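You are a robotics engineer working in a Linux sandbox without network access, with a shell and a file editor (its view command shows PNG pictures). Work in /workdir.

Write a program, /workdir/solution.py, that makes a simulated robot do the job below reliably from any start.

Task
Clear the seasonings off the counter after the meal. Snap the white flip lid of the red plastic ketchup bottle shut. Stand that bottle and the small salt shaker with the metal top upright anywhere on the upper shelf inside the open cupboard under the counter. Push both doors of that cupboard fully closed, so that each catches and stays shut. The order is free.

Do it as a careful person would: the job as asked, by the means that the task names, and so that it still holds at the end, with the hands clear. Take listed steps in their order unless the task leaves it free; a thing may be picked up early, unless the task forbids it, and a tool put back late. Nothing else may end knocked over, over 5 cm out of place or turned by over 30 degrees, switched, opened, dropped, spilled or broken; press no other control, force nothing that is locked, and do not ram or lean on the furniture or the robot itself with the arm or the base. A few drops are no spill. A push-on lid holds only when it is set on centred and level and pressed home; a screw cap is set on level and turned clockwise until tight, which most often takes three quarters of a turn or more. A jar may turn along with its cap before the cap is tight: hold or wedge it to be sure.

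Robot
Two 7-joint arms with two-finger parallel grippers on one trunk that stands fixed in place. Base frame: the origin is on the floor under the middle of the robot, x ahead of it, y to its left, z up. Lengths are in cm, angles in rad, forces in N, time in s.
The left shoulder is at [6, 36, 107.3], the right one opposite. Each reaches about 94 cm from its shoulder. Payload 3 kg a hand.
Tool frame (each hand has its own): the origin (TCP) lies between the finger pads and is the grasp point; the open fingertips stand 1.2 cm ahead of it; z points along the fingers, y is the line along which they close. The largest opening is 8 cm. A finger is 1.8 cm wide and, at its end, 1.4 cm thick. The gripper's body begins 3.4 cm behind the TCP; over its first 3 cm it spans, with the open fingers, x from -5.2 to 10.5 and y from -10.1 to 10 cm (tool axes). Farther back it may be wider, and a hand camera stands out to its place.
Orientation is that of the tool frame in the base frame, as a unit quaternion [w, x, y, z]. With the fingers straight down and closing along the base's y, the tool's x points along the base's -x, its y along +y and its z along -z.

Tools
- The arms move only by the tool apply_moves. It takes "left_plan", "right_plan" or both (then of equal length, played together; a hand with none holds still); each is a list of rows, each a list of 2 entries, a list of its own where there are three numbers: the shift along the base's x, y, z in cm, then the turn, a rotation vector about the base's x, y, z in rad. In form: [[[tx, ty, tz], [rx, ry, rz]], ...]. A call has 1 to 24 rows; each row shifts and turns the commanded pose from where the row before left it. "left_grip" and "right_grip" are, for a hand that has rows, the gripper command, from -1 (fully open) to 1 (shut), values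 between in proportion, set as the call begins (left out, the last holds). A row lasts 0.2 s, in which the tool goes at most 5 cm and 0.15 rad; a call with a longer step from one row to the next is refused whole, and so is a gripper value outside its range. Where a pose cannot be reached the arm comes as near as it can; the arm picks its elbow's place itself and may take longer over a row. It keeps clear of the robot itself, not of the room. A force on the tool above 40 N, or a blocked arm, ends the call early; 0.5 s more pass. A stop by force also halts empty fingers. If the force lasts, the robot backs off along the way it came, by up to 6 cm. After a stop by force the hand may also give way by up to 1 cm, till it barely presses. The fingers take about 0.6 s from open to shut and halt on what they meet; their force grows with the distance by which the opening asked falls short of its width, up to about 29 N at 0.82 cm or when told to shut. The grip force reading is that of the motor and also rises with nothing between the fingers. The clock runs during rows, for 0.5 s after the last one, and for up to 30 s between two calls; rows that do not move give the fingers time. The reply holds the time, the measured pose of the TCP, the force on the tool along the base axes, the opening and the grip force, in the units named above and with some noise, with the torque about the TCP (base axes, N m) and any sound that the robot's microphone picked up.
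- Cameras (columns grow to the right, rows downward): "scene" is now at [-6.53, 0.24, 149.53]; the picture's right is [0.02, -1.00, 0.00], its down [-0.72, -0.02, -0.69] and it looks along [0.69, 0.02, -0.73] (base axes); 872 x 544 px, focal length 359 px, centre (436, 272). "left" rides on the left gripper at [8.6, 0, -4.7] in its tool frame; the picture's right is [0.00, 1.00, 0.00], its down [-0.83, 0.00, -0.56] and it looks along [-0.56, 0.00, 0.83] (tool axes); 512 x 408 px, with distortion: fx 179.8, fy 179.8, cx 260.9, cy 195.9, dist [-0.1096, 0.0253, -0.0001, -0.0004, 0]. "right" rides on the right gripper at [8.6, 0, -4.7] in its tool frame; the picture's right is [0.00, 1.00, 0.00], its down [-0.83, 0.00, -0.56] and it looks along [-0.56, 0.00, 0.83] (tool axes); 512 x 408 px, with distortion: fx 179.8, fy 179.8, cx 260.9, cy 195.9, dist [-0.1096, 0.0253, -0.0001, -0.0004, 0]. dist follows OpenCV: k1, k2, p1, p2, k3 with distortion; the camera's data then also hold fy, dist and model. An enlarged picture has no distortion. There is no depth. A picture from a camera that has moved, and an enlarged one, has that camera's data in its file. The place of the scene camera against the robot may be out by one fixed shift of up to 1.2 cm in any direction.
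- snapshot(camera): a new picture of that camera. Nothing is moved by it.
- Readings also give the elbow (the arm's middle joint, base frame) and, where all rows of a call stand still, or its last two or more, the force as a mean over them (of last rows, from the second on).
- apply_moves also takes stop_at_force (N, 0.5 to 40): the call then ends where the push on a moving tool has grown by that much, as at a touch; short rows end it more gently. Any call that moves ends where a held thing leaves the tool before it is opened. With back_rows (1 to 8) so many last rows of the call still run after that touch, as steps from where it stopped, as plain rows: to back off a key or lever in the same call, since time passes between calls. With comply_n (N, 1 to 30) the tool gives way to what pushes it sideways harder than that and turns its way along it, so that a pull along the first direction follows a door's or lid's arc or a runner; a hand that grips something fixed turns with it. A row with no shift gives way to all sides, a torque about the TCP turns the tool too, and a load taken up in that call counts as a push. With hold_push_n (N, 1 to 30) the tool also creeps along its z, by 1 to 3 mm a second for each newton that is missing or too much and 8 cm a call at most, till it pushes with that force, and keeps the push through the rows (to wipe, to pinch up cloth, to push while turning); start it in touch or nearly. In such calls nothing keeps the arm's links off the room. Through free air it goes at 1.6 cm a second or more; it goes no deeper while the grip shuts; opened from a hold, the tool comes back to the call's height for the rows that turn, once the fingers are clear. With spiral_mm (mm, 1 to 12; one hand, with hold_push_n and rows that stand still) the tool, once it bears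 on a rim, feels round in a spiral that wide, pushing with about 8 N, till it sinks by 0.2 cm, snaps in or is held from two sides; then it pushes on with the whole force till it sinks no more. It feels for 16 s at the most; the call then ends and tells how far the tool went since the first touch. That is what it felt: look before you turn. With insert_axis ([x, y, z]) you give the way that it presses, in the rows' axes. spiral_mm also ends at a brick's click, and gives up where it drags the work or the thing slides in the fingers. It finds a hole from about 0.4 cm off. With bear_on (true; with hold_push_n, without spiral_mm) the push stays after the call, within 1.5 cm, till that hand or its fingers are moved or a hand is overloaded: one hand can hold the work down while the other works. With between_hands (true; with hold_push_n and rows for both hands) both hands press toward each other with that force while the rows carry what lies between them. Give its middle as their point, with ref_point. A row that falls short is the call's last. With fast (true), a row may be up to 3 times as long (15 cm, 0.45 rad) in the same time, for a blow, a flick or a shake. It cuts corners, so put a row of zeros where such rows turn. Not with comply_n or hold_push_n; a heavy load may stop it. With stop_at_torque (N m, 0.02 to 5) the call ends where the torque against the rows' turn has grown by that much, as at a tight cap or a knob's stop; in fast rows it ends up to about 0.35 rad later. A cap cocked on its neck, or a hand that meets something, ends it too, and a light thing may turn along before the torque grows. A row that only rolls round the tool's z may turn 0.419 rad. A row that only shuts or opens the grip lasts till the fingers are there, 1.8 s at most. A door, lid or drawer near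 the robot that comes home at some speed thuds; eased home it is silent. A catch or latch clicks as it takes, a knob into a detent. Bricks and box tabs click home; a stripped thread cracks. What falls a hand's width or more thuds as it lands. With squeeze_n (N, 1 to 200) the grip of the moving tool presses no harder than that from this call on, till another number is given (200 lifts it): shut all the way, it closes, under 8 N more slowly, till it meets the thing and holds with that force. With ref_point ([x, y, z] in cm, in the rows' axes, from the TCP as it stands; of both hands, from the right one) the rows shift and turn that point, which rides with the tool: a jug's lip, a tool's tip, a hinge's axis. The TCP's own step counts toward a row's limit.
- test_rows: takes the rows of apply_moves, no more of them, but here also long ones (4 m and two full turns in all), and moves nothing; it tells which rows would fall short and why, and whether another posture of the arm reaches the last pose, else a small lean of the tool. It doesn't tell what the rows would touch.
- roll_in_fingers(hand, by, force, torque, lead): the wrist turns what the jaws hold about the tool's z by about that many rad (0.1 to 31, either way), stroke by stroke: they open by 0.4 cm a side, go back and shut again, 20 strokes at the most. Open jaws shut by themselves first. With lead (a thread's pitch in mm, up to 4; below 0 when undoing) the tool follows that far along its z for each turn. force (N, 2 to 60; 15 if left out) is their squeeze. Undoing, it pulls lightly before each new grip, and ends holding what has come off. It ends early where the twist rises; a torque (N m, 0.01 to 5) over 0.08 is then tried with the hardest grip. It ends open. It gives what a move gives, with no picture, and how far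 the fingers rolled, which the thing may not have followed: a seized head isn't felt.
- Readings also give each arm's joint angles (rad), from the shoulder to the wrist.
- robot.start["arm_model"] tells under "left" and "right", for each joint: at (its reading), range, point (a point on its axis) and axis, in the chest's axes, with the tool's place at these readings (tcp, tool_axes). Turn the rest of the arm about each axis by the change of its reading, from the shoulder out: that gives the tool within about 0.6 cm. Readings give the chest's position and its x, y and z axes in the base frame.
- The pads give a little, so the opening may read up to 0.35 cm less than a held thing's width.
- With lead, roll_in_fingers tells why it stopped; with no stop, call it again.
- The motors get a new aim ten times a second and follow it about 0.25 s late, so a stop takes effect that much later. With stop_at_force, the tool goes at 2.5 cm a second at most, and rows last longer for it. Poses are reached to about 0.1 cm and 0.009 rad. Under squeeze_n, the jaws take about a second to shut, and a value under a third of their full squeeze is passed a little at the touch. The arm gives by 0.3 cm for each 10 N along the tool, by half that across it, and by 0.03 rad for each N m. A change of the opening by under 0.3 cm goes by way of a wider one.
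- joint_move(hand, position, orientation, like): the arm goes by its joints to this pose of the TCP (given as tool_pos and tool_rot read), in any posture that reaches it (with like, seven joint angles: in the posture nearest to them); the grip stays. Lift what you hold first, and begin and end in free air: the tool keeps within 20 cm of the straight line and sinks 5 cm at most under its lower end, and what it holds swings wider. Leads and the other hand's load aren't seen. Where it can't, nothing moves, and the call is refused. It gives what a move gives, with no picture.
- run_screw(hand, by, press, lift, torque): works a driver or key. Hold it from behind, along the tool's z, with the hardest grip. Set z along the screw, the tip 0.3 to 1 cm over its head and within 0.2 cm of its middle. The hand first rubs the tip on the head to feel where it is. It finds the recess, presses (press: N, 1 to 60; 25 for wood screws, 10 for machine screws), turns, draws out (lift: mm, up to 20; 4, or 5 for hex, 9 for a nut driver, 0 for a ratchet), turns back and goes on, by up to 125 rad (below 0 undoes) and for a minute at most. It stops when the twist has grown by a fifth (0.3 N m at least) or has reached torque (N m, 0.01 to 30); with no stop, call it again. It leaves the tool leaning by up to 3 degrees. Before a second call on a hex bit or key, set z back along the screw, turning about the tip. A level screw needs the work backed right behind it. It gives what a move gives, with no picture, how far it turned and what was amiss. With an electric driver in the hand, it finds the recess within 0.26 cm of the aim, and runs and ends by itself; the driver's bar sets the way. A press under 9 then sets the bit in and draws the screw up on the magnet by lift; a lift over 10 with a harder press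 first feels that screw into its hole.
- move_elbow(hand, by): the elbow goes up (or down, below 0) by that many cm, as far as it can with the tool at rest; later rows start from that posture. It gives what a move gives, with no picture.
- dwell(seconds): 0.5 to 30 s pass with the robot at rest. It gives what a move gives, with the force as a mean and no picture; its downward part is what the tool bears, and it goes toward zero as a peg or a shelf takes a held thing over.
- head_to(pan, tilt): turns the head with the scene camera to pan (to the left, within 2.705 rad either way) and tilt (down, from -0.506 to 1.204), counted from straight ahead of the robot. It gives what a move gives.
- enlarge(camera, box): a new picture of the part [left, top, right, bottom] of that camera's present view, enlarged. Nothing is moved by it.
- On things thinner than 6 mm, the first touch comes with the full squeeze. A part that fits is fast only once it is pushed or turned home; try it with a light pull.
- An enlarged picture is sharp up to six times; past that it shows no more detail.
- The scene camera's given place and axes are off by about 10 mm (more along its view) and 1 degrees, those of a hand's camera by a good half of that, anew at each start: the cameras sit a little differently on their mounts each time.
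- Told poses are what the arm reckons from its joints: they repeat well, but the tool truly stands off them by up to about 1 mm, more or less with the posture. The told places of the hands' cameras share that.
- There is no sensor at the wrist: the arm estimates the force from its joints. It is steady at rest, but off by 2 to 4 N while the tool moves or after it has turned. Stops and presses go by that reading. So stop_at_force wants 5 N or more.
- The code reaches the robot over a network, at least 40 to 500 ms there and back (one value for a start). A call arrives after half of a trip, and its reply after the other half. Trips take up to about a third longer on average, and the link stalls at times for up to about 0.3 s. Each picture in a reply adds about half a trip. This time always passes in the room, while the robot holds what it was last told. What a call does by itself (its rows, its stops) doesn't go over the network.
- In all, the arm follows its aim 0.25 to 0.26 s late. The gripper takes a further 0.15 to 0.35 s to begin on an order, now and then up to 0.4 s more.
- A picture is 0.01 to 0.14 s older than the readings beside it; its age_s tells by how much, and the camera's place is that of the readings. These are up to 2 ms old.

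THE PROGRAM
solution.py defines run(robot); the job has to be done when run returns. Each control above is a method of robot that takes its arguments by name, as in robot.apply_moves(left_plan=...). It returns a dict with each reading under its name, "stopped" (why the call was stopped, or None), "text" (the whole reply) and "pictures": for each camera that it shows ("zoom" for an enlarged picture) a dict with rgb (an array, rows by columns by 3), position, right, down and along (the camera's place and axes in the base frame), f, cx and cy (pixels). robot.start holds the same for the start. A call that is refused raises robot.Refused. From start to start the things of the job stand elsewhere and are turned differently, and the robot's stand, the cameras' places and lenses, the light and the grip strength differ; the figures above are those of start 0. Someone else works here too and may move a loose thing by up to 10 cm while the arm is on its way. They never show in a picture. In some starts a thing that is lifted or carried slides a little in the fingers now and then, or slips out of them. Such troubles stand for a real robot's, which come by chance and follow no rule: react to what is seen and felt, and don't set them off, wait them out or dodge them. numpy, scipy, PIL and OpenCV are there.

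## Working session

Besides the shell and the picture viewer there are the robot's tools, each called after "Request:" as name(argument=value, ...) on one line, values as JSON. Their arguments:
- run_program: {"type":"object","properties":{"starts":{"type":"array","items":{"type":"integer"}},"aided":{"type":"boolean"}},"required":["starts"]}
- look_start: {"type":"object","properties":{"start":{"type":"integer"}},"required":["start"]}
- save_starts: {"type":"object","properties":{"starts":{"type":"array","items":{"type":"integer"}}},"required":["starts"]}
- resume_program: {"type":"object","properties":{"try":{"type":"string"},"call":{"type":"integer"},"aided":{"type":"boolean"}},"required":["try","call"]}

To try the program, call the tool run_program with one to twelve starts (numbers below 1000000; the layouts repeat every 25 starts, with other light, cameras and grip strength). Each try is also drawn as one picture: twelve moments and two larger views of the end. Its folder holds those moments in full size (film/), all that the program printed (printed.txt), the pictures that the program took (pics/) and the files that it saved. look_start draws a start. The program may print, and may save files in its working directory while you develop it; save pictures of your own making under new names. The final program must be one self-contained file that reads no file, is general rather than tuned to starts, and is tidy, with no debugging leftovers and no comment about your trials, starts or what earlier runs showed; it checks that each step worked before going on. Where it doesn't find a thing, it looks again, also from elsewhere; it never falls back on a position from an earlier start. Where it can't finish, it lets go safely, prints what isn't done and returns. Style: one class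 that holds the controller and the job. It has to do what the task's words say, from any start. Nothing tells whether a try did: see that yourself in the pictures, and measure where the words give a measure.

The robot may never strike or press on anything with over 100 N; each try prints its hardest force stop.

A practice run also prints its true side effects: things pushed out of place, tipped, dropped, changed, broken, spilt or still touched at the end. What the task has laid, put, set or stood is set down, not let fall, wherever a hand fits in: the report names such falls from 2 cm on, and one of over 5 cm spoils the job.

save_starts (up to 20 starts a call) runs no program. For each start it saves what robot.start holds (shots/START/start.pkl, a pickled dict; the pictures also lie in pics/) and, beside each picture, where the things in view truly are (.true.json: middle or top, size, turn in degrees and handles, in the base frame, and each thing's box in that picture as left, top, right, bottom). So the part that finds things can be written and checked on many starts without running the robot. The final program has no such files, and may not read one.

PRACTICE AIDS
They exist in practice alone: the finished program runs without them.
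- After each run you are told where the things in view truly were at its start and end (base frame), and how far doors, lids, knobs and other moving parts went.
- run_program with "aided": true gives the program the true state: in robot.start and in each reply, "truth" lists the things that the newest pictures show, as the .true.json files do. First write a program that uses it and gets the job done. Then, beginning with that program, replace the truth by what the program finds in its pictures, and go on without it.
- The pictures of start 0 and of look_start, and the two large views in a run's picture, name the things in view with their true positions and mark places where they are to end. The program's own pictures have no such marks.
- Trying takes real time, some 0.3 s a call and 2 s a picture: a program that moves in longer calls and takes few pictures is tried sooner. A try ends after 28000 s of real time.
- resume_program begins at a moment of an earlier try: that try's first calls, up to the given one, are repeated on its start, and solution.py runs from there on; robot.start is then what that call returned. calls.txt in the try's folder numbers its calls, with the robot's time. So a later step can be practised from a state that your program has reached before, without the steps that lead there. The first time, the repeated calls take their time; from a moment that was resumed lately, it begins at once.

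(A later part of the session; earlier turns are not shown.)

```bash
cd /workdir; cat src/30_vision.py src/34_things.py src/36_clutter.py
```

```text
# ------------------------------------------------------------------ pictures
def make_view(camera, picture, balls, fault):
    """A picture with its camera's data; balls (x, y, z, radius) cover the parts of the robot that may hide things."""
    u, _, vt = np.linalg.svd(np.array([picture["right"], picture["down"], picture["along"]], float).T)
    rgb = np.ascontiguousarray(picture["rgb"][..., :3])
    view = SimpleNamespace(camera=camera, picture=picture, balls=balls, rgb=rgb, size=np.array(rgb.shape[1::-1]),
                           told=(np.array(picture["position"], float), u @ vt), f=picture["f"], made={},
                           centre=np.array([picture["cx"], picture["cy"]]), bend=list(picture.get("dist", (0, 0)))[:2])
    remount(view, fault)
    rows, columns = np.mgrid[2:rgb.shape[0] + 2:4, 2:rgb.shape[1] + 2:4]
    ways = rays(view, np.stack([columns, rows], -1))
    toward = balls[:, :3] - view.pos
    outside = (toward ** 2).sum(1) - balls[:, 3] ** 2
    hidden = np.array([(row @ toward[outside > 4].T > np.sqrt(outside[outside > 4])).any(1) for row in ways])
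    if camera in HANDS:
        hidden |= ways @ view.axes[:, 1] > 0.8 * (ways @ view.axes[:, 2])
    view.clear = cv2.resize(1 - hidden.astype(np.float32), None, fx=4, fy=4)[:rgb.shape[0], :rgb.shape[1]]
    return view


def remount(view, fault):
    """Corrects the place of a view's camera by a shift and a turn in the camera's own axes."""
    pos, axes = view.told
    view.pos, view.axes = pos + axes @ fault[:3], axes @ Rotation.from_rotvec(fault[3:]).as_matrix()


def project(view, points):
    """The pixels of points; those behind the camera land far outside the picture."""
    local = (np.asarray(points, np.float32) - view.pos.astype(np.float32)) @ view.axes.astype(np.float32)
    flat = local[..., :2] / np.maximum(local[..., 2:], 1e-2)
    if any(view.bend):
        r2 = np.minimum((flat ** 2).sum(-1, keepdims=True), 9)
        flat = flat * (1 + r2 * (view.bend[0] + view.bend[1] * r2))
    return (flat * view.f + view.centre).astype(np.float32)


def rays(view, pixels):
    flat = bent = (np.asarray(pixels, float) - view.centre) / view.f
    for _ in range(20 if any(view.bend) else 0):
        r2 = (flat ** 2).sum(-1, keepdims=True)
        flat = (flat + bent / (1 + r2 * (view.bend[0] + view.bend[1] * r2))) / 2
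    return unit(np.concatenate([flat, np.ones(flat.shape[:-1] + (1,))], -1)) @ view.axes.T


def on_level(view, points, level):
    """Where the lines of sight through the points meet a level plane."""
    way = points - view.pos
    return view.pos + way * ((level - view.pos[2]) / np.minimum(way[..., 2:], -1e-3))


def sample(image, pixels):
    """The image's values at any array of pixels; zero outside."""
    flat = np.clip(pixels.reshape(-1, 2), -9, 9999).astype(np.float32)
    padded = np.resize(flat, (len(flat) // 1024 + 1, 1024, 2))
    values = cv2.remap(image, padded, None, cv2.INTER_LINEAR, borderMode=cv2.BORDER_CONSTANT)
    return values.reshape((-1,) + image.shape[2:])[:len(flat)].reshape(pixels.shape[:-1] + image.shape[2:])


def layer(view, make, *options):
    """An image derived from a view; those used last are kept."""
    key = make, options
    view.made[key] = view.made.pop(key) if key in view.made else make(view, *options)
    if len(view.made) > 5:
        del view.made[next(iter(view.made))]
    return view.made[key]


def tones(view, blur):
    """Brightness and two colour axes on a log scale, so that steps in them do not depend on the light."""
    red, green, blue = np.log(cv2.GaussianBlur(view.rgb.astype(np.float32), (0, 0), blur) + 12).transpose(2, 0, 1)
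    return np.dstack([(red + green + blue) / 3, red - green, (red + green) / 2 - blue])


def slopes(view, blur):
    """The structure tensor (xx, xy, yy) of the tones, scaled to the height of a step."""
    image = tones(view, blur) * (math.hypot(blur, 0.8) * 2.5 / 8)
    across, down = (cv2.Sobel(image, cv2.CV_32F, *order) for order in ((1, 0), (0, 1)))
    return np.dstack([(across * across).sum(2), (across * down).sum(2), (down * down).sum(2)])


def edge_nearness(view, width):
    """For twelve directions, how near each pixel is to an edge that runs that way, less what is usual there."""
    xx, xy, yy = cv2.GaussianBlur(slopes(view, 1.0), (0, 0), 1.0).transpose(2, 0, 1)
    strength, normal = np.sqrt(np.hypot(xx - yy, 2 * xy)), np.arctan2(2 * xy, xx - yy) / 2
    across, down = ((1000 * strength * part(normal)).astype(np.int16) for part in (np.cos, np.sin))
    edges = cv2.Canny(across, down, 60, 110, L2gradient=True)
    maps = []
    for direction in np.arange(12) * np.pi / 12:
        along = (edges > 0) & (np.abs(np.cos(normal - direction)) < 0.2)
        near = np.exp(-0.5 * (cv2.distanceTransform(np.uint8(~along), cv2.DIST_L2, 3) / width) ** 2)
        maps.append(np.float16((near - cv2.blur(near, (int(12 * width) | 1,) * 2)) * view.clear))
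    return np.stack(maps)


def near_edges(view, points, tangents):
    """A tolerant measure of how well the picture shows edges through the points along the tangents."""
    maps = layer(view, edge_nearness, view.f * (0.014 if view.camera in HANDS else 0.016))
    pixels = project(view, points)
    way = project(view, points + tangents) - pixels
    direction = np.round(np.arctan2(way[..., 1], way[..., 0]) * 12 / np.pi).astype(int) % 12
    index = np.clip(pixels, 0, view.size - 1).astype(int)
    return np.float32(maps[direction, index[..., 1], index[..., 0]]) * np.all(np.abs(pixels - index) < 1, -1)


def on_edges(view, points, tangents, blur):
    """How clearly (0 to 1) the picture shows edges exactly through the points along the tangents."""
    pixels = project(view, points)
    way = project(view, points + 0.2 * tangents) - pixels
    x, y = np.moveaxis(way / (np.linalg.norm(way, axis=-1, keepdims=True) + 1e-6), -1, 0)
    xx, xy, yy = np.moveaxis(sample(layer(view, slopes, blur), pixels), -1, 0)
    across, along = (np.sqrt(np.maximum(v, 0)) for v in (xx * y * y - 2 * xy * x * y + yy * x * x,
                                                       xx * x * x + 2 * xy * x * y + yy * y * y))
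    step = np.maximum(across - 1.5 * along, 0)
    return step / (step + 0.2) * sample(view.clear, pixels)


def climb(rate, start, spread, rng, rounds=8, count=160):
    """The values near start that rate best, and their rating (cross-entropy search)."""
    best, spread = np.array(start, float), np.array(spread, float)
    for _ in range(rounds):
        trials = best + spread * np.vstack([np.zeros(len(best)), rng.normal(size=(count, len(best)))])
        ratings = rate(trials)
        order = np.argsort(-ratings)
        best, spread = trials[order[0]], 0.4 * spread + 0.5 * trials[order[:count // 10]].std(0)
    return best, ratings[order[0]]


def lattice(frame, xs, ys, level):
    """Points in rows and columns on a level plane, given in a frame."""
    return placed(frame, np.stack([*np.meshgrid(xs, ys, indexing="ij"), np.full((len(xs), len(ys)), level)], -1))


def find_pads(views):
    """The pixels of the open fingers' black pads, which stay dark in all these views of one hand; None if unsure."""
    brightest = cv2.GaussianBlur(np.max([view.rgb.mean(2) for view in views], 0), (0, 0), 0.7)
    found = []
    for pad in PADS:
        u, v = project(views[0], views[0].pos + views[0].axes @ pad).astype(int)
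        area = brightest[v - 45:v + 46, u - 55:u + 56]
        dark = np.uint8(area < 0.6 * np.percentile(area, 3) + 0.4 * np.percentile(area, 40))
        dark = cv2.morphologyEx(dark, cv2.MORPH_OPEN, np.ones((7, 7)))
        count, _, stats, middles = cv2.connectedComponentsWithStats(dark)
        blobs = [n for n in range(1, count) if 600 < stats[n, 4] < 2600 and stats[n, 2:4].max() < 66]
        if len(blobs) != 1:
            return None
        found.append(middles[blobs[0]] + [u - 55, v - 45])
    return np.array(found)


def match_grain(views, kitchen):
    """Pairs of views and their pixels that show the same grain on the counter."""
    half, slack = 20, 28
    spots = np.float32(lattice(kitchen, np.arange(-7, 45, 0.1), np.arange(-40, 40, 0.1), COUNTER))
    grains, shown, pairs = [], [], []
    for view in views:
        pixels = project(view, spots)
        flat = sample(tones(view, 0.5)[..., 0], pixels)
        grains.append(np.clip(cv2.GaussianBlur(flat, (0, 0), 1) - cv2.GaussianBlur(flat, (0, 0), 4), -0.04, 0.04))
        shown.append(cv2.erode(sample(view.clear, pixels), np.ones((2 * half, 2 * half))) > 0.9)
    middles = (range(half + slack, size - half - slack, 40) for size in spots.shape[:2])
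    for (i, j), u, v in itertools.product(itertools.combinations(range(len(views)), 2), *middles):
        if shown[i][u, v] and shown[j][u, v] and np.linalg.norm(views[i].pos - views[j].pos) > 3:
            patch, area = (grains[n][u - r:u + r + 1, v - r:v + r + 1] for n, r in ((i, half), (j, half + slack)))
            match = cv2.matchTemplate(area, patch, cv2.TM_CCOEFF_NORMED)
            _, best, _, (b, a) = cv2.minMaxLoc(match)
            if best > max(0.4, 1.4 * cv2.circle(match, (b, a), 5, 0, -1).max()):
                pairs.append((i, j, *project(views[i], spots[u, v]),
                              *project(views[j], spots[u + a - slack, v + b - slack])))
    pairs = np.reshape(pairs, (-1, 6))
    return pairs[:, :2].astype(int), pairs[:, 2:].reshape(-1, 2, 2)


def calibrate(views, kitchen):
    """How each hand's camera sits off its told place, from the counter's grain and the pads in its views."""
    which, pixels = match_grain(views, kitchen)
    hands = sorted({view.camera for view in views})
    wide = [[view for view in views if view.camera == hand and view.bend[0]] for hand in hands]
    pads = [find_pads(some) for some in wide]
    usual = np.tile([0.5, 0.5, 1, 0.01, 0.01, 0.01], len(hands))

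    def misses(faults, tolerance):
        points, off = np.zeros((len(which), 2, 3)), []
        for n, view in enumerate(views):
            remount(view, faults.reshape(-1, 6)[hands.index(view.camera)])
            points[which == n] = on_level(view, view.pos + rays(view, pixels[which == n]), COUNTER)
        for (view, *_), found in zip(wide, pads):
            if found is not None:
                toward = PADS @ view.told[1].T + view.told[0] - view.pos
                off.append(np.cross(rays(view, found), toward).ravel() / 0.08)
        apart = np.diff(points[..., :2], axis=1).ravel()
        apart *= tolerance / np.hypot(tolerance, apart) / 0.1 * np.sqrt(60 / max(len(which), 60))
        return np.concatenate([apart, *off, faults / usual])

    faults = 0 * usual
    for tolerance in (1.0, 0.2):
        faults = least_squares(misses, faults, x_scale=usual, args=(tolerance,)).x
    return dict(zip(hands, faults.reshape(-1, 6)))


# ------------------------------------------------------------------ seeing the cupboard
def in_frames(frames, points):
    """Points (or rows of them) given in many frames (rows of x, y, yaw), in the base frame."""
    return points @ rot_z(frames[:, 2]).transpose(0, 2, 1) + frames[:, None] * [1, 1, 0]


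def under_counter(view, frames, points):
    """Whether the counter hides the points (one row for each kitchen frame)."""
    inward = heading(frames[:, 2])[:, None]
    depths = [((on_level(view, points, level) - frames[:, None]) * inward).sum(2) for level in (COUNTER, 88.1)]
    return (np.maximum(*depths) > COUNTER_EDGE - 0.3) & (view.pos[2] > COUNTER)


def rate_counter_edge(views, frames, measure, span=90):
    along = np.arange(-span, span + 1, 3.0)
    points = in_frames(frames, np.stack([np.full(len(along), COUNTER_EDGE), along, np.full(len(along), COUNTER)], 1))
    return sum(measure(view, points, heading(frames[:, 2] + np.pi / 2)[:, None]).sum(1) for view in views)


def rate_door(views, frames, side, angles, measure, depths):
    """How well the views show a door's top, free and bottom edges, taken at these depths behind its face."""
    out, up = np.arange(3, DOOR_WIDTH, 3.0), np.arange(DOOR_FOOT + 3, DOOR_TOP, 6.0)
    rim = np.array([(-side * r, DOOR_TOP, 1, 0) for r in out] + [(-side * r, DOOR_FOOT, 1, 0) for r in out[::3]]
                   + [(-side * DOOR_WIDTH, z, 0, 1) for z in up])         # y and z of a point and of its tangent
    doors = np.c_[in_frames(frames, np.array([[0, side * HINGE, 0]]))[:, 0, :2], frames[:, 2] - side * angles]
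    tangents = in_frames(doors * [0, 0, 1], np.c_[np.zeros(len(rim)), rim[:, 2:]])
    total = np.zeros(len(frames))
    for depth in depths:
        points = in_frames(doors, np.c_[np.full(len(rim), depth), rim[:, :2]])
        for view in views:
            shown = ~under_counter(view, frames, points)
            if len(depths) > 1:
                facing = (((view.pos - points[:, 0]) * heading(doors[:, 2])).sum(1) > 0) == (depth > 0)
                end_on = ((view.pos - points[:, -1]) * tangents[:, 0]).sum(1) * side < 0
                shown &= facing[:, None] | (rim[:, 1] == DOOR_TOP) | (end_on[:, None] & (rim[:, 3] == 1))
            total += (measure(view, points, tangents) * shown).sum(1)
    return total


def find_cupboard(views, rng):
    """A rough kitchen frame and the doors' angles from any views of them; None if nothing fits clearly."""
    def rate(rows):
        return (rate_counter_edge(views, rows[:, :3], near_edges)
                + sum(rate_door(views, rows[:, :3], side, rows[:, column], near_edges, [1.0])
                      for column, side in ((3, 1), (4, -1))))

    yaws, distances = np.radians(np.arange(-120, 121, 1.5)), np.arange(25, 125, 1.5)
    yaw, distance = grid(yaws, distances)
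    lines = np.c_[heading(yaw)[:, :2] * distance[:, None], yaw]
    rating = np.array([rate_counter_edge(views, row, near_edges) for row in np.split(lines, len(yaws))])
    peaks = np.flatnonzero(rating == ndimage.maximum_filter(rating, 5))
    found = []
    for line in lines[peaks[np.argsort(-rating.flat[peaks])[:5]]]:
        shifts, angles = np.arange(-80, 81, 2.0), np.radians(np.arange(3, 109, 3))
        frames = line + np.outer(shifts, heading(line[2] + np.pi / 2))
        left, right = (np.stack([rate_door(views, frames, side, angle, near_edges, [1.0]) for angle in angles], 1)
                       for side in (1, -1))
        i = np.argmax(left.max(1) + right.max(1))
        start = [*frames[i], angles[left[i].argmax()], angles[right[i].argmax()]]
        found.append(climb(rate, start, [1, 1, 0.015, 0.03, 0.03], rng, 5))
    best, rating = max(found, key=lambda pair: pair[1])
    rival = max([other for row, other in found if np.linalg.norm(row[:2] - best[:2]) > 8], default=0)
    return best if rating > max(85, 1.15 * rival) else None


def fit_cupboard(views, start, spread, rng):
    """The kitchen frame and the doors' angles near start that fit the views' edges exactly."""
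    for blur, scale in ((2.5, 1.0), (1.0, 0.35)):
        def measure(view, points, tangents, blur=blur):
            return on_edges(view, points, tangents, blur)

        def rate(rows, measure=measure):
            return (rate_counter_edge(views, rows[:, :3], measure)
                    + sum(rate_door(views, rows[:, :3], side, rows[:, column], measure, [0, DOOR_THICK])
                          for column, side in ((3, 1), (4, -1))))

        start, _ = climb(rate, start, np.multiply(spread, scale), rng, 8, 300)
    return start


def find_door(views, kitchen, side):
    """How far a door stands open; None if no open door shows clearly."""
    def rate(angles, measure, depths):
        return rate_door(views, np.tile(kitchen, (len(angles), 1)), side, angles, measure, depths)

    angles = np.radians(np.arange(9, 112.0))
    angles = angles[np.argmax(rate(angles, near_edges, [1.0]))] + np.radians(np.arange(-4, 4, 0.2))
    rating = rate(angles, lambda *edges: on_edges(*edges, 1.0), [0, DOOR_THICK])
    return angles[np.argmax(rating)] if rating.max() > 20 else None


# ------------------------------------------------------------------ seeing the things
def make_shape(profile, rims, step, cores=()):
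    """An upright shape. Rows of its profile and rims hold height, two half widths and roundness (2 for an ellipse);
    a rim's row also tells whether it is a top (1), a bottom (-1) or a band. Its cores (height and three half
    axes) are ellipsoids inside the thing, which hide what lies behind them."""
    profile = np.array(profile, float)
    z = np.arange(profile[0, 0] + step / 2, profile[-1, 0], step)
    below, here, above = (np.stack([np.interp(z + off, profile[:, 0], column) for column in profile.T], 1)
                          for off in (-0.05, 0, 0.05))
    return SimpleNamespace(sides=np.c_[here[:, :3], (above - below)[:, 1:3] / 0.1, here[:, 3]], rims=rims, cores=cores)


def make_cylinder(radius, low, high, rims, cores=()):
    return make_shape([(z, radius, radius, 2) for z in (low, high)],
                      [(z, r, r, 2, end) for z, r, end in rims], min(0.7, (high - low) / 2), cores)


BOTTLE_BODY = make_shape([(0.3, 2.35, 3.85, 1.55), (1, 2.43, 3.95, 1.55), (4.7, 2.43, 3.97, 1.55),
                          (7.3, 2.15, 3.55, 1.55), (10.3, 2.45, 3.97, 1.55), (12.6, 2.45, 3.97, 1.55),
                          (14, 2.22, 3.5, 1.6), (15, 1.98, 2.98, 1.7), (16, 1.9, 2.47, 1.8), (17.4, 1.7, 1.75, 2)],
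                         [(0.2, 2.27, 3.78, 1.55, -1)], 0.9,
                         [(19.2, 2.1, 2.1, 1.3), (11.8, 2.3, 3.75, 4)])
BOTTLE_CAP = make_cylinder(1.95, 18.05, 19.5, [(18.05, 1.95, -1), (19.5, 1.95, 1)], [(14.5, 1.9, 2.9, 3.5)])
BOTTLE_LID = make_cylinder(1.93, -0.1, 0.85, [(-0.1, 1.93, -1), (0.85, 1.93, 1)])
SHAKER_BODY = make_cylinder(1.8, 0.2, 5.2, [(0.1, 1.78, -1), (3.25, 1.6, 0), (5.2, 1.6, 1)], [(7.5, 1.7, 1.7, 1.3)])
SHAKER_CAP = make_cylinder(1.6, 6.8, 8.1, [(6.8, 1.58, -1), (7.95, 1.58, 1), (8.65, 0.85, 1)])
SHAPES = {"bottle": (BOTTLE_BODY, BOTTLE_CAP), "shaker": (SHAKER_BODY, SHAKER_CAP)}


def section(a, b, normal, roundness):
    """The point at which a section with half widths a and b faces that way, and how far out it lies."""
    cos, sin = a * np.cos(normal), b * np.sin(normal)
    reach = (np.abs(cos) ** roundness + np.abs(sin) ** roundness) ** (1 / roundness)
    return (a * np.sign(cos) * (np.abs(cos) / reach) ** (roundness - 1),
            b * np.sign(sin) * (np.abs(sin) / reach) ** (roundness - 1), reach)


def outline(view, shape, origins, axes):
    """Points, tangents and outward directions of a shape's edges in each pose, and which of them face the view."""
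    eye = np.einsum("nji,nj->ni", axes, view.pos - origins)[:, None]
    away, toward = np.hypot(eye[..., 0], eye[..., 1]), bearing(eye)
    z, a, b, slope_a, slope_b, roundness = np.repeat(shape.sides, 2, 0).T
    side = np.tile([1, -1], len(shape.sides))
    normal = toward + side * np.pi / 2
    for _ in range(2):
        slope = slope_a * np.cos(normal) ** 2 + slope_b * np.sin(normal) ** 2
        cos = (section(a, b, normal, roundness)[2] + slope * (eye[..., 2] - z)) / away
        normal = toward + side * np.arccos(np.clip(cos, -1, 1))
    points = np.stack([*section(a, b, normal, roundness)[:2], z + 0 * normal], -1)
    outward = heading(normal) - slope[..., None] * UP
    parts = [(points, unit(np.cross(outward, points - eye)), outward, np.abs(cos) < 0.9)]
    for z, a, b, roundness, end in shape.rims:
        normal = toward + np.linspace(-np.pi, np.pi, int(5 * (a + b)), endpoint=False)
        x, y, reach = section(a, b, normal, roundness)
        shown = (away * np.cos(normal - toward) > reach) | (end * (eye[..., 2] - z) > 0)
        parts.append((np.stack([x, y, z + 0 * x], -1), heading(normal + np.pi / 2), heading(normal) + end * UP, shown))
    points, tangents, outward, shown = (np.concatenate(part, 1) for part in zip(*parts))
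    for height, *size in shape.cores:
        start, sight = (points - height * UP) / size, unit((eye - points) / size)
        ahead = -(start * sight).sum(2)
        shown &= (ahead < 0) | ((start ** 2).sum(2) - ahead ** 2 > 1)
    across = unit(np.cross(tangents, points - eye))
    outward, back = across * np.sign((across * outward).sum(2, keepdims=True)), axes.transpose(0, 2, 1)
    return origins[:, None] + points @ back, tangents @ back, outward @ back, shown


def redness(view, blur):
    return np.clip((tones(view, blur)[..., 1] - 0.5) / 0.3, 0, 1) * view.clear


def contrast(view, blur):
    """How much more the brightness varies about each pixel than in its surroundings."""
    bright = tones(view, 0.5)[..., 0]
    spread = cv2.GaussianBlur(bright ** 2, (0, 0), blur) - cv2.GaussianBlur(bright, (0, 0), blur) ** 2
    spread = np.minimum(np.sqrt(np.abs(spread)) / 0.15, 1)
    return (spread - cv2.blur(spread, (int(20 * blur),) * 2)) * view.clear


def blur_for(view, size, place):
    """The blur in pixels that stands for a size at that place, in coarse steps."""
    return max(0.8, 1.3 ** round(math.log(size * view.f / np.linalg.norm(place - view.pos), 1.3)))


def rate_shape(views, shape, origins, axes, detail):
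    """The evidence in the views for a shape in each pose, and the number of its points that they can show."""
    evidence, count = np.zeros((2, len(origins)))
    for view in views:
        points, tangents, outward, shown = outline(view, shape, origins, axes)
        blur = blur_for(view, detail, np.median(points[:, 0], 0))
        step = max(0.5, 3 * detail)
        fit = on_edges(view, points, tangents, blur) - on_edges(view, points + step * outward, tangents, blur) / 2
        if shape is BOTTLE_BODY:
            red = layer(view, redness, blur)
            inner, outer = (sample(red, project(view, points + off * outward)) for off in (-step, step))
            fit = (fit + inner - outer) / 2
        weight = shown * sample(view.clear, project(view, points))
        evidence += (fit * shown - 0.1 * weight).sum(1)
        count += weight.sum(1)
    return evidence, count


def rate_thing(name, views, rows, level, lying, detail):
    poses = thing_poses(name, rows, level, lying)
    return sum(np.array(rate_shape(views, shape, *poses, detail)) for shape in SHAPES[name])


def fit_thing(thing, views, rng, pull=0.0):
    """The thing in the pose near its own that fits the views best, with the evidence for it; pull holds it back."""
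    def rate(rows, detail):
        return rate_thing(thing.name, views, rows, thing.level, thing.lying, detail)

    row, turning = thing.row, 0.3 if thing.lying else 0.8 * (thing.name == "bottle")
    for detail, spread in ((0.1, 0.25),) if pull else ((0.25, 0.4), (0.1, 0.15)):
        row, _ = climb(lambda rows, detail=detail: rate(rows, detail)[0] - pull * (rows - thing.row) ** 2 @ [1, 1, 10],
                       row, spread * np.array([1, 1, turning]), rng, 4, 60)
    fitted = make_thing(thing.name, row, thing.level, thing.lying)
    (fitted.evidence,), (count,) = rate(row[None], 0.1)
    fitted.fit = fitted.evidence / max(count, 30)
    return fitted


def find_thing(name, views, places, lying, rng):
    """The thing, standing or lying at one of the places, in the pose that fits the views best."""
    red, level = name == "bottle", places[0, 2]
    yaws = np.arange(0, 2 * np.pi, 0.2) if lying else np.arange(4 if red else 1) * np.pi / 4
    heights = np.array([1.5, 6, 12, 14, 16] if red else [1, 5, 7.5, 8.5])
    images = [layer(view, redness if red else contrast, blur_for(view, 0.6, places.mean(0))) for view in views]

    def salience(rows):
        feet, axes = thing_poses(name, rows, level, lying)
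        marks = feet[:, None] + axes[:, None, :, 2] * heights[:, None]
        return sum(sample(image, project(view, marks)).sum(1) for image, view in zip(images, views))

    rows = np.c_[np.tile(places[:, :2], (len(yaws), 1)), np.repeat(yaws, len(places))]
    rows = rows[np.argsort(-np.concatenate([salience(part) for part in np.split(rows, len(yaws))]))[:2500]]
    rating = np.concatenate([rate_thing(name, views, part, level, lying, 0.3)[0] for part in np.array_split(rows, 5)])
    found = []
    for _ in range(4):
        row = rows[np.argmax(rating)]
        rating[np.linalg.norm(rows - row, axis=1) < 2] = -np.inf
        found.append(fit_thing(make_thing(name, row, level, lying), views, rng))
    return max(found, key=lambda thing: thing.evidence)


def find_lid(bottle, views):
    """The standing bottle with its yaw toward the lid's hinge, and with whether the lid stands open."""
    yaws, angles = grid(bottle.yaw + np.array([0, np.pi]), np.radians([0, 30, 50, 70, 85, 100]))
    lid = rot_z(yaws) @ rot_y(angles)
    middles = bottle.foot + rot_z(yaws) @ [2, 0, LID_PIVOT] - 2 * lid[:, :, 0]
    best = np.argmax(rate_shape(views, BOTTLE_LID, middles, lid, 0.15)[0])
    return make_thing("bottle", [*bottle.row[:2], yaws[best]], bottle.level, lid_open=bool(angles[best]))


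def find_lean(thing, views, azimuth, rng):
    """The foot of a thing that rests on its level, held from an azimuth, and how far it leans that way."""
    kind = THINGS[thing.name]

    def poses(rows):
        axes = rot_z(azimuth) @ rot_y(rows[:, 0]) @ rot_z(thing.yaw - azimuth + rows[:, 3])
        feet = thing.foot + np.c_[rows[:, 1:3], 0 * rows[:, 0]] @ rot_z(azimuth).T - kind.grip_at * axes[:, :, 2]
        feet[:, 2] = thing.level + 0.8 * kind.radius * np.abs(np.sin(rows[:, 0]))
        return feet, axes

    def rate(rows, detail):
        return sum(np.array(rate_shape(views, shape, *poses(rows), detail)) for shape in SHAPES[thing.name])

    def merit(rows, detail):
        return rate(rows, detail)[0] - 8 * (rows[:, 1:3] ** 2).sum(1)

    lean, ahead = grid(np.arange(-0.7, 0.71, 0.035), np.linspace(-1.2, 1.2, 9))
    rows = np.stack([lean, ahead, 0 * lean, 0 * lean], 1)
    row = rows[np.argmax(merit(rows, 0.25))]
    for detail, spread in ((0.25, 1.0), (0.1, 0.4)):
        row, _ = climb(partial(merit, detail=detail), row, spread * np.array([0.03, 0.3, 0.3, 0.15]), rng, 4, 60)
    (evidence,), (count,) = rate(row[None], 0.1)
    if evidence < kind.least_fit * max(count, 30):
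        raise RuntimeError(f"the {thing.name} is not seen in the fingers")
    return poses(row[None])[0][0], row[0]


def likeness(before, after, thing):
    """How alike (1 at most) a held thing's edges are in two pictures of the hand's camera."""
    region = np.zeros(after.clear.shape, np.uint8)
    for shape in SHAPES[thing.name]:
        points, _, _, shown = outline(after, shape, thing.foot[None], thing.axes[None])
        for pixel in np.clip(project(after, points[shown]), -999, 999).astype(int):
            cv2.circle(region, pixel, 12, 1, -1)
    region = (region > 0) & (after.clear > 0.5)
    fields = []
    for view in (before, after):
        xx, xy, yy = layer(view, slopes, 1.0)[region].T
        fields.append((np.stack([xx - yy, 2 * xy]) / (np.hypot(xx - yy, 2 * xy) + 0.08 ** 2)).ravel())
    return np.corrcoef(fields)[0, 1] if region.sum() > 500 else 0.0


# ------------------------------------------------------------------ seeing what else is in the way
def in_sight(eyes, points, screens):
    """Whether the lines from the points to the eyes pass the screens (blocks) by."""
    lines = points[..., None, :] + (eyes - points)[..., None, :] * np.linspace(0, 1, 20)[:, None] ** 1.5
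    passing = distance_to(screens, lines.reshape(-1, 20, 3).astype(np.float32), np.zeros(20))
    return passing.reshape(lines.shape[:-2]) > 0.7


def bare_surface(view, spots, screens):
    """Which spots (in rows from a front edge inward) a view shows, and which of them it shows bare."""
    pixels = project(view, spots)
    shown = ndimage.minimum_filter((sample(view.clear, pixels) > 0.9) & in_sight(view.pos, spots, screens), 5)
    flat = cv2.medianBlur(sample(tones(view, 0.8), pixels), 5)
    inward, across = (ndimage.gaussian_filter(flat, (1.3, 1.3, 0), order) for order in ((1, 0, 0), (0, 1, 0)))
    middle = shown & (np.linalg.norm(spots - spots.mean(1, keepdims=True), axis=2) < 32)
    for values in (flat, inward):
        values -= np.ma.median(np.ma.masked_where(np.dstack([~middle] * 3), values), 1).filled(0)[:, None]
    shown &= middle.sum(1, keepdims=True) > 30
    even = ((inward ** 2 + across ** 2).sum(2) < 0.035 ** 2) & (((flat / [0.45, 0.15, 0.2]) ** 2).sum(2) < 1)
    reached = ndimage.grey_opening(even | ~shown, 7)
    for row in range(1, len(reached)):
        reached[row] &= ndimage.maximum_filter1d(reached[row - 1], 3)
    return shown, shown & reached


def find_clutter(views, kitchen, level, screens, things):
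    """A function for the distance from all places on the counter or the shelf that the views do not show bare."""
    edge, width, height, overhang = SURFACES[level]
    spots = lattice(kitchen, np.arange(edge + 1.5, 52, 0.5), np.arange(-width, width, 0.5), level)
    screens = screens + [b for thing in things for b in thing_blocks(thing)]
    shown, bare = np.sum([bare_surface(view, spots, screens) for view in views], 0)
    taken = bare <= 0.4 * shown
    for thing in things:
        taken &= np.linalg.norm(spots - thing.foot, axis=2) > THINGS[thing.name].radius + np.where(shown > 1, 3.5, 9)
    apart = np.float32(ndimage.distance_transform_edt(~np.pad(ndimage.grey_opening(taken, 4), 40)) / 2 - overhang)
    corner, axes = np.float32(spots[0, 0]), np.float32(rot_z(kitchen[2]))

    def distances(points):
        x, y, z = np.moveaxis((points - corner) @ axes, -1, 0)
        cell = np.ravel_multi_index([(2 * v + 40.5).astype(int) for v in (x, y)], apart.shape, mode="clip")
        return np.hypot(np.maximum(apart.flat[cell], 0), np.maximum(np.abs(z - height / 2) - height / 2, 0))

    return distances
```

```bash
cd /workdir; cat src/40_job.py src/42_look.py src/48_run.py
```

```text
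# ------------------------------------------------------------------ the job
class Job:
    """The controller and the job. A step that goes wrong raises RuntimeError and is tried anew."""

    def __init__(self, robot):
        self.robot, self.now = robot, robot.start
        self.rng = np.random.default_rng(0)
        self.mount = {}                 # hand: how its camera sits off the told place
        self.kitchen = None             # the kitchen's frame
        self.door = {}                  # door: how far it is open
        self.clutter = {}               # level: a block for whatever else is on it
        self.where = {}                 # name: a thing whose pose is known
        self.lost = {}                  # name: a thing that has to be looked for, as it was last known
        self.load = dict.fromkeys(HANDS)
        self.doubted = set()            # doors that may not be where they were left
        self.parked = set()
        self.surveyed = self.clicked = self.snapped = False

    # ---------------------------------------------------------- readings and plain moves
    def joints(self, hand):
        return np.array(self.now[hand + "_joint angles"])

    def pose(self, hand):
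        axes = Rotation.from_quat(np.roll(self.now[hand + "_tool_rot"], -1)).as_matrix()
        return np.array(self.now[hand + "_tool_pos"]), axes

    def gap(self, hand):
        return self.now[hand + "_finger_gap"]

    def command(self, control, **arguments):
        self.now = getattr(self.robot, control)(**arguments)
        self.clicked |= "click" in str(self.now.get("heard"))
        return self.now["stopped"]

    def grip(self, hand, opening):
        if abs(self.gap(hand) - opening) > 0.2:
            self.command("apply_moves", **{hand + "_plan": [[[0, 0, 0], [0, 0, 0]]], hand + "_grip": 1 - opening / 4})

    def let_go(self, hand):
        """Opens and sinks the fingers bit by bit, so that what they held settles and no rim of it hangs on them."""
        pos, axes = self.pose(hand)
        for sunk in (0.3, 0.5, 0.6):
            self.grip(hand, min(self.gap(hand) + 0.75, OPEN))
            self.lead(hand, [(pos - sunk * UP, axes)], 0.25, stop_at_force=6)
        self.grip(hand, OPEN)

    def lead(self, hand, poses, pace=1.5, **options):
        """Leads the tool straight from pose to pose, by pace cm a row. Tells whether something stopped it."""
        rows, (pos, axes) = [], self.pose(hand)
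        for next_pos, next_axes in poses:
            shift, twist = next_pos - pos, Rotation.from_matrix(next_axes @ axes.T).as_rotvec()
            count = int(max(np.linalg.norm(shift) / pace, np.linalg.norm(twist) / 0.06)) + 1
            rows += [[(shift / count).tolist(), (twist / count).tolist()]] * count
            pos, axes = next_pos, next_axes
        self.parked.discard(hand)
        for first in range(0, len(rows), 24):
            if self.command("apply_moves", **{hand + "_plan": rows[first:first + 24]}, **options):
                return True
        return False

    def slide(self, hand, poses, pace=1.5):
        """Leads the tool through free air, and checks that it arrives."""
        if self.lead(hand, poses, pace) or np.linalg.norm(self.pose(hand)[0] - poses[-1][0]) > 0.8:
            raise RuntimeError(f"the {hand} hand did not arrive ({self.now['stopped']})")

    def swing_arm(self, hand, q, splits=2):
        """Moves an arm by its joints to a posture, in halves if the whole move is refused."""
        pos, axes = tool_poses(hand, q)
        try:
            stopped = self.command("joint_move", hand=hand, position=pos[0].tolist(), like=q.tolist(),
                                   orientation=np.roll(Rotation.from_matrix(axes[0]).as_quat(), 1).tolist())
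        except self.robot.Refused as refusal:
            if not splits:
                raise RuntimeError(f"the {hand} arm refused a move ({refusal})") from None
            self.swing_arm(hand, (self.joints(hand) + q) / 2, splits - 1)
            self.swing_arm(hand, q, splits - 1)
        else:
            if stopped:
                raise RuntimeError(f"the {hand} arm was stopped ({stopped})")

    def follow(self, hand, route):
        self.parked.discard(hand)
        for a, b in zip(route, route[1:]):
            for q in np.linspace(a, b, int(np.abs(b - a).max() / (0.6 if self.load[hand] else 1.0)) + 2)[1:]:
                self.swing_arm(hand, q)
                if self.load[hand]:
                    self.check_hold(hand)

    # ---------------------------------------------------------- planning
    def blocks(self, hand=None, without=(), door=None):
        """All that an arm has to keep clear of; with no hand named, the other arm is left out."""
        blocks = OWN_BLOCKS + [block(self.kitchen, *spans) for spans in FURNITURE] + list(self.clutter.values())
        for name, angle in {**self.door, **(door or {})}.items():
            if name not in without:
                blocks += door_blocks(self.kitchen, DOORS[name], angle)
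        for name, thing in self.where.items():
            if name not in without:
                blocks += thing_blocks(thing)
        for name, thing in self.lost.items():
            if name not in without:
                blocks.append(block(self.kitchen, *ROOM_OVER[thing.level]))
        if hand:
            blocks += self.arm_blocks(OTHER[hand], np.vstack([OPEN_HAND, self.hand_balls(OTHER[hand])]), 3)
        return blocks

    def arm_blocks(self, hand, tool_balls, pad):
        centres, radii = arm_balls(hand, self.joints(hand), tool_balls)
        return [[*centre, 0, 0, 0, 0, radius + pad] for centre, radius in zip(centres[0], radii)]

    def hand_balls(self, hand):
        if self.load[hand]:
            return self.load[hand].balls
        return np.vstack([HAND_BALLS, finger_balls(self.gap(hand))])

    def go_to_any(self, hand, goals, merits):
        """Takes the arm to the best of the goal postures that a route leads to, and tells which that is."""
        start, load = self.joints(hand), self.load[hand]
        blocks, balls = self.blocks(hand), self.hand_balls(hand)
        worth = np.where(clearance(hand, goals, blocks, balls) > 0, merits, -np.inf)
        for _ in range(min(8, np.isfinite(worth).sum())):
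            worth -= 0.25 * np.linalg.norm(goals - start, axis=1)
            best = int(np.argmax(worth))
            route = find_route(hand, start, goals[best], blocks, balls, self.rng, load and load.up)
            if route:
                self.follow(hand, route)
                return best
            worth -= 1.5 * (np.linalg.norm(goals - goals[best], axis=1) < 0.8)
            worth[best] = -np.inf
        raise RuntimeError(f"no route for the {hand} arm")

    def park(self, hand):
        """Folds an empty arm up, away from the work."""
        if hand in self.parked or self.load[hand]:
            return
        q1, q2, q4 = grid(np.linspace(-1.6, 1.6, 17), [-0.7, -0.4], [1.6, 2.0])
        q = np.stack([q1, q2, 0 * q1, q4, 0 * q1, np.full(len(q1), 1.5), np.zeros(len(q1))], 1)
        tool = tool_poses(hand, q)[0]
        away = np.linalg.norm(tool - placed(self.kitchen, [-10, 0, 110]), axis=1)
        apart = np.linalg.norm(tool - SHOULDER[OTHER[hand]], axis=1)
        room = np.minimum(clearance(hand, q, self.blocks(hand), OPEN_HAND), 6)
        self.go_to_any(hand, q, room + np.minimum(away, 75) / 8 + np.minimum(apart, 80) / 8)
        self.parked.add(hand)

    def ways_from_here(self, hand, pos, axes, balls, least, bonus=0.0):
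        """The free ones, best first, of the candidate rows of poses that lead on from where the tool is."""
        plan = SimpleNamespace(pos=pos, axes=axes, scenes=[(self.blocks(hand), balls)] * pos.shape[1], key=0,
                               bonus=np.zeros(len(pos)) + bonus)
        return strokes(hand, plan, least, start=self.joints(hand))

    def best_ways(self, make_plan, low, high, hands=HANDS):
        """The better hand for a stroke, and its ways to make it; None if neither hand can."""
        found = {hand: search(hand, make_plan, low, high, self.rng) for hand in hands}
        merit = {hand: ways.merit[0] - 0.4 * (hand in self.parked) for hand, ways in found.items() if len(ways.q)}
        hand = max(merit, key=merit.get, default=None)
        return hand, found.get(hand)

    def begin(self, hand, ways, opening):
        """Takes a hand to the start of one of its strokes, and gives that stroke."""
        self.park(OTHER[hand])
        self.grip(hand, opening)
        return picked(ways, self.go_to_any(hand, ways.q[:, 0], ways.merit))

    # ---------------------------------------------------------- looking
    def view_of(self, camera, picture):
        balls = []
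        for hand in HANDS:
            centres, radii = arm_balls(hand, self.joints(hand), np.vstack([HAND_BALLS, finger_outline(self.gap(hand))]))
            balls.append(np.c_[centres[0], radii + (camera != hand)])
        return make_view(camera, picture, np.vstack(balls), self.mount.get(camera, np.zeros(6)))

    def take(self, camera):
        return self.view_of(camera, self.robot.snapshot(camera=camera)["pictures"][camera])

    def zoom(self, view, sights, margin):
        """An enlarged picture of the part of the present view that holds the sights (points) and a margin."""
        pixels = project(view, (sights[:, None] + margin * CORNERS).reshape(-1, 3))
        low, high = pixels.min(0), pixels.max(0)
        half = np.clip(((high - low) / view.size).max(), 1 / 6, 0.8) * view.size / 2
        middle = np.clip((low + high) / 2, half, view.size - half)
        reply = self.robot.enlarge(camera=view.camera, box=[int(v) for v in (*(middle - half), *(middle + half))])
        return self.view_of(view.camera, reply["pictures"]["zoom"])

    def screens(self):
        """The parts of the robot's body and of the kitchen that may hide things."""
        return (OWN_BLOCKS + [block(self.kitchen, *FURNITURE[n]) for n in (0, 1, 3, 4)]
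                + [door_blocks(self.kitchen, DOORS[name], angle)[0] for name, angle in self.door.items()])

    def look_at(self, sights, elevations, distance, earlier=(), hands=HANDS):
        """A picture of the sights (points), from another side than the earlier views if that can be done."""
        target, scene = sights.mean(0), (self.blocks(), OPEN_HAND)
        screens = self.screens() + [b for thing in self.where.values() for b in thing_blocks(thing)]
        for hand in filter(self.load.get, HANDS):
            hands, scene = [OTHER[hand]], (self.blocks(OTHER[hand]), OPEN_HAND)
            screens += self.arm_blocks(hand, HAND_BALLS, 0)

        def make_plan(azimuth, elevation, away, roll, nod):
            sight = tool_axes(self.kitchen[2] + azimuth, elevation, roll)
            eyes, camera = target - away[:, None] * sight[:, :, 2], sight @ turn(-nod, 1, 2)
            x, y, z = np.moveaxis((sights - eyes[:, None]) @ camera, 2, 0)
            shown = in_sight(eyes[:, None], sights, screens) & (np.abs(x) < 1.3 * z) & (-z < y) & (y < 0.4 * z)
            bonus = 8 * shown.mean(1) - 3 * np.abs(away / distance - 1)
            if earlier:
                alike = sight[:, :, 2] @ unit(target - np.array([view.pos for view in earlier])).T
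                bonus += 5 * np.minimum(np.arccos(np.minimum(alike.max(1), 1)) - 0.8, 0)
            for view in earlier if len(hands) == 1 else ():
                bonus -= np.maximum(camera[:, :, 0] @ view.axes[:, 0] - 0.3, 0) * (view.camera in hands)
            axes = camera @ CAMERA_AXES.T
            return SimpleNamespace(pos=(eyes - axes @ CAMERA_AT)[:, None], axes=axes[:, None], scenes=[scene], key=0,
                                   bonus=np.maximum(bonus - 8, 0.5 - FAR))

        hand, ways = self.best_ways(make_plan, [-2, elevations[0], 0.7 * distance, -np.pi, 0.05],
                                    [2, elevations[1], 1.7 * distance, np.pi, 0.35], hands)
        if not hand:
            raise RuntimeError("no hand can bring its camera into place")
        self.begin(hand, ways, OPEN)
        return self.take(hand)

    def look_round(self):
        """Finds the cupboard roughly, turning the head and the wrists if the first pictures do not show it."""
        views = [self.view_of(camera, picture) for camera, picture in self.robot.start["pictures"].items()]
        for pan in (0.7, -0.7, 0.0, None):
            found = find_cupboard(views, self.rng)
            if found is not None:
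                self.kitchen, self.door = found[:3], dict(zip(DOORS, found[3:]))
                return
            if pan is not None:
                with suppress(self.robot.Refused):
                    self.command("head_to", pan=pan, tilt=0.8)
                for hand in HANDS:
                    self.lead(hand, [(self.pose(hand)[0], tool_axes(pan, 1.35, 0))])
                views += [self.take(camera) for camera in ("scene", *HANDS)]
        raise RuntimeError("the cupboard is not in sight")

    def survey(self):
        """Measures the cameras' mounts and the cupboard, and finds the things and what else is in the way."""
        if self.kitchen is None:
            self.look_round()
        self.where, self.lost = {}, {}
        self.clutter = {COUNTER: block(self.kitchen, *ROOM_OVER[COUNTER]), SHELF: block(self.kitchen, *DOOR_ROOM)}
        sights, views = lattice(self.kitchen, [2, 26], [-30, 0, 30], COUNTER + 2).reshape(-1, 3), []
        for hand in sorted(HANDS, key=lambda hand: -np.linalg.norm(SHOULDER[hand] - sights.mean(0))):
            for _ in range(3):
                views.append(self.look_at(sights, (0.6, 1.45), 50, views, [hand]))
        self.mount = calibrate(views, self.kitchen)
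        views = [make_view(view.camera, view.picture, view.balls, self.mount[view.camera]) for view in views]
        found = fit_cupboard(views, [*self.kitchen, *self.door.values()], [1.5, 1.5, 0.02, 0.05, 0.05], self.rng)
        self.kitchen, self.door = found[:3], dict(zip(DOORS, found[3:]))
        self.clutter = {level: block(self.kitchen, *ROOM_OVER[level]) for level in SURFACES}
        for name in THINGS:
            self.seek(make_thing(name, [*sights.mean(0)[:2], 0], COUNTER), views)
        self.clutter[COUNTER] = find_clutter(views, self.kitchen, COUNTER, [], self.where.values())
        sights, views = lattice(self.kitchen, [7, 17], np.arange(-35, 16, 10), SHELF + 1).reshape(-1, 3), []
        for _ in range(3):
            views.append(self.look_at(sights, (0.5, 0.95), 42, views))
        self.clutter[SHELF] = find_clutter(views, self.kitchen, SHELF, self.screens(), [])
        self.surveyed = True

    def seek(self, last, views=()):
        """Looks for a thing on its level, each time from a new side, till a fresh picture bears its pose out."""
        name, level, kind, views = last.name, last.level, THINGS[last.name], list(views)
        edge, width = SURFACES[level][:2]
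        places = lattice(self.kitchen, np.arange(edge, 50, 0.7), np.arange(-width, width, 0.7), level).reshape(-1, 3)
        if self.surveyed:
            places = places[self.free_space(places, name) > 0]
        found = None
        for looks in range(8):
            if len(views) > 1:
                found = max((find_thing(name, views, places, lying, self.rng) for lying in (False, True)),
                            key=lambda thing: thing.evidence)
            likely = found if found and found.fit > kind.least_fit / 2 else last
            views.append(self.look_at(spine(likely), (0.8, 1.3) if likely.lying and level == COUNTER else (0.45, 1.0),
                                      28 + kind.height / 2, views[len(views) - 2 * looks:]))
            views.append(self.zoom(views[-1], spine(likely), 4.5 if likely is found else 16))
            if likely is found and fit_thing(found, views[-1:], self.rng, pull=8).fit > 1.5 * kind.least_fit:
                found = fit_thing(found, views, self.rng)
                if name == "bottle" and not found.lying:
                    found = find_lid(found, views)
                found.vouched = np.linalg.norm(found.foot - last.foot) < 0.6
                self.where[name] = found
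                return
        raise RuntimeError(f"the {name} is not in sight")

    def find_again(self, name):
        """Looks for a thing that is not where it was; a bottle's lid then has to be pressed anew."""
        self.snapped &= name != "bottle"
        for hand in HANDS:
            self.retreat(hand)
        self.seek(self.lost[name])
        del self.lost[name]

    @contextmanager
    def handling(self, name):
        """If something goes wrong in here, the thing is no longer known to be where it was."""
        try:
            yield
        except RuntimeError:
            self.lost[name] = self.where.pop(name)
            raise

    def confirm(self, hand, name):
        """Checks from where the hand is that a thing is as it should be."""
        thing, least, views = self.where[name], THINGS[name].least_fit, [self.take(hand)]
        here = rival = fit_thing(thing, views, self.rng, pull=8)
        seen = (thing.vouched or here.fit > least
                or fit_thing(thing, [self.zoom(views[0], spine(thing), 4.5)], self.rng, pull=8).fit > 1.5 * least)
        if name == "bottle":
            near = np.arange(-10, 10, 0.7)
            places = lattice(thing.row, near, near, thing.level).reshape(-1, 3)
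            rival = find_thing(name, views, places, thing.lying, self.rng)
        moved = np.linalg.norm(rival.foot - thing.foot) > 1.5 and here.evidence < 0.7 * rival.evidence - 6
        with self.handling(name):
            if moved or not seen:
                raise RuntimeError(f"the {name} is not seen where it should be")

    def check_door(self, name):
        """Looks how far a door stands open; what the hand felt holds unless an open door is clearly seen."""
        side, views = DOORS[name], []
        frame = door_frame(self.kitchen, side, max(self.door[name], 0.3))
        sights = placed(frame, [[0, -side * radius, DOOR_TOP + 2] for radius in (22, 34, 46)])
        for _ in range(2):
            views.append(self.look_at(sights, (0.7, 1.3), 40, views))
        self.door[name] = find_door(views, self.kitchen, side) or self.door[name]
        self.doubted.remove(name)

    # ---------------------------------------------------------- putting things right
    def retreat(self, hand):
        """Takes an empty hand back from a lost thing, and straight out of the room in which that may be."""
        (pos, axes), start = self.pose(hand), self.joints(hand)
        if clearance(hand, start, self.blocks(hand), OPEN_HAND)[0] > 0:
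            return
        self.grip(hand, OPEN)
        back = pos + 6 * unit(0.3 * UP - axes[:, 2])
        way, length = unit(self.rng.normal(size=(3000, 3)) + UP - axes[:, 2]), self.rng.uniform(1, 45, 3000)
        steps = back + (way * length[:, None])[:, None] * np.linspace(0, 1, 9)[:, None]
        known = self.blocks(hand, without=self.lost), OPEN_HAND
        plan = SimpleNamespace(pos=steps, axes=axes, key=0, bonus=way @ (UP - axes[:, 2]) - length / 15,
                               scenes=[([], OPEN_HAND)] + [known] * 7 + [(self.blocks(hand), OPEN_HAND)])
        ways = strokes(hand, plan, 0.5, start=start)
        self.slide(hand, [(back, axes)] + [(end, axes) for end in ways.pos[:1, -1]], 2.0)

    def note_slips(self):
        """A thing that has left the fingers is to be looked for on the surface under them, if there is one."""
        for hand, load in self.load.items():
            if load and self.gap(hand) < HOLDING:
                self.load[hand], pos = None, self.pose(hand)[0]
                level = COUNTER if pos[2] > COUNTER else SHELF
                if within(self.kitchen, pos)[0] > SURFACES[level][0] - 4:
                    self.lost[load.name] = make_thing(load.name, [*pos[:2], 0], level)

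    def put_down(self, hand):
        """Sets what a hand still holds down where it is, or else on a free place on the shelf or the counter."""
        load, held = self.load[hand], self.held_thing(hand)
        depth = within(self.kitchen, held.foot)[0] - THINGS[load.name].radius
        for level, (edge, *_) in SURFACES.items():
            if depth > edge and -1 < held.level - level < 2.5 * LIFT:
                self.release(hand, level)
                return
        load.balls = loaded_hand(load.name, style_axes(0, load.style), slack=3)
        for level in self.rng.permutation(list(SURFACES)):
            settings = self.settings(hand, load.name, level, {load.style: ROOMY})
            if len(settings.q):
                self.set_down(hand, settings, level)
                return
        raise RuntimeError(f"no place for the {load.name}")

    def raising_ways(self, thing):
        """Ways to take a lying thing by its top, swing it round, tip it up on its foot and leave it."""
        kind, blocks = THINGS[thing.name], self.blocks(without=[thing.name])
        part = np.array([0, 0, 0, 0.25, 0.5, 0.75, 1, 1, 1, 1, 1, 1, 1, 1])
        tilt = np.pi / 2 * np.array([1, 1, 1, 1, 1, 1, 1, 0.8, 0.6, 0.4, 0.2, 0, 0, 0])
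        lift, back = np.r_[0, 0, np.full(10, 1.2), 0, 0], np.r_[8, np.zeros(12), 8]
        heights, radii = np.array(kind.balls).T

        def make_plan(pitch, flip, turned, x, y):
            frames = rot_z(thing.yaw + np.outer(turned, part)) @ rot_y(tilt)
            feet = thing.foot + np.c_[x, y, 0 * x][:, None] * part[:, None]
            feet[..., 2] = thing.level + lift + kind.thickness / 2 * np.sin(tilt)
            axes = frames @ tool_axes(0, pitch, np.pi * (flip > 0.5))[:, None]
            pos = feet + frames[..., 2] * kind.grip_at - back[:, None] * axes[..., 2]
            swept = np.min([self.free_space(feet[:, step] + frames[:, step, :, 2] * height, thing.name) - radius
                            for step in range(3, 8) for height, radius in zip(heights, radii)], 0)
            space = np.minimum(self.free_space(feet[:, -1], thing.name),
                               within(self.kitchen, feet[:, -1])[:, 0] - SURFACES[thing.level][0]) - kind.radius
            bonus = np.minimum(swept - 1, 0) + np.minimum(space - 3, 0) - np.abs(turned) / 3 - np.hypot(x, y) / 10
            scenes = [(blocks, OPEN_HAND if step in (0, 12, 13) else HAND_BALLS) for step in range(len(part))]
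            return SimpleNamespace(pos=pos, axes=axes, scenes=scenes, key=11, bonus=np.where(space > 0.8, bonus, -FAR))

        return self.best_ways(make_plan, [kind.pitches[0], 0, -np.pi, -12, -12], [0.8, 1, np.pi, 12, 12])

    def stand_up(self, name):
        """Stands a thing that has fallen over on its foot again."""
        thing = self.where[name]
        hand, ways = self.raising_ways(thing)
        if not hand:
            raise RuntimeError(f"no hand can stand the {name} up")
        way = self.begin(hand, ways, OPEN)
        path = list(zip(way.pos, way.axes))
        self.confirm(hand, name)
        self.lost[name] = self.where.pop(name)
        self.slide(hand, path[1:2], 1.0)
        self.take_hold(hand, name)
        try:
            self.slide(hand, path[2:-2], 1.0)
        except RuntimeError:
            self.lead(hand, [(self.pose(hand)[0] - 3 * UP, self.pose(hand)[1])], 0.25, stop_at_force=6)
            self.let_go(hand)
            raise
        del self.lost[name]
        axes = way.axes[-1]
        self.note_load(hand, make_thing(name, [0, 0, bearing(axes[:, 2])], thing.level, lid_open=thing.lid_open), axes)
        self.release(hand, thing.level, askew=True)

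    # ---------------------------------------------------------- the order of the work
    def open_steps(self):
        """What remains to be done, the most urgent first: each step's name, tries, method and arguments."""
        if not self.surveyed:
            return [("look over the kitchen", 3, self.survey)]
        steps = [(f"put the {load.name} down", 6, self.put_down, hand) for hand, load in self.load.items() if load]
        if steps:
            return steps
        steps += [(f"find the {name} again", 8, self.find_again, name) for name in self.lost]
        steps += [(f"stand the {name} up", 5, self.stand_up, name) for name, thing in self.where.items() if thing.lying]
        steps += [(f"look at the {name}", 4, self.check_door, name) for name in self.doubted]
        standing = {name: thing for name, thing in self.where.items() if not thing.lying}
        if "bottle" in standing and not self.snapped:
            steps.append(("snap the lid shut", 8, self.shut_lid))
        out = [name for name in THINGS if name in standing and standing[name].level == COUNTER]
        steps += [(f"put the {' and the '.join(names)} on the shelf", 8, self.stow, names)
                  for names in ([out, out[:1], out[1:]] if len(out) > 1 else [out]) if names]
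        return steps + [(f"shut the {name}", 3, self.shut_door, name)
                        for name in sorted(DOORS, key=self.door.get, reverse=True) if self.door[name]]

    def attempt(self, what, method, *arguments):
        try:
            method(*arguments)
        except (RuntimeError, ValueError, self.robot.Refused) as trouble:
            print(f"Trouble while trying to {what}: {trouble}")
            self.note_slips()

    def run(self):
        """Does the open steps till none is left or has a try left, clears the hands and tells the outcome."""
        tried = Counter()
        while steps := [step for step in self.open_steps() if tried[step[0]] < step[1]]:
            what, _, *call = steps[0]
            tried[what] += 1
            self.attempt(what, *call)
        if self.kitchen is not None:
            for hand in HANDS:
                self.attempt(f"clear the {hand} hand", self.park, hand)
        undone = [step[0] for step in self.open_steps()]
        undone += [f"find the {name}" for name in THINGS if name not in {**self.where, **self.lost}]
        print("Not done: " + "; ".join(undone) if undone else "The job is done.")


def run(robot):
    Job(robot).run()
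```

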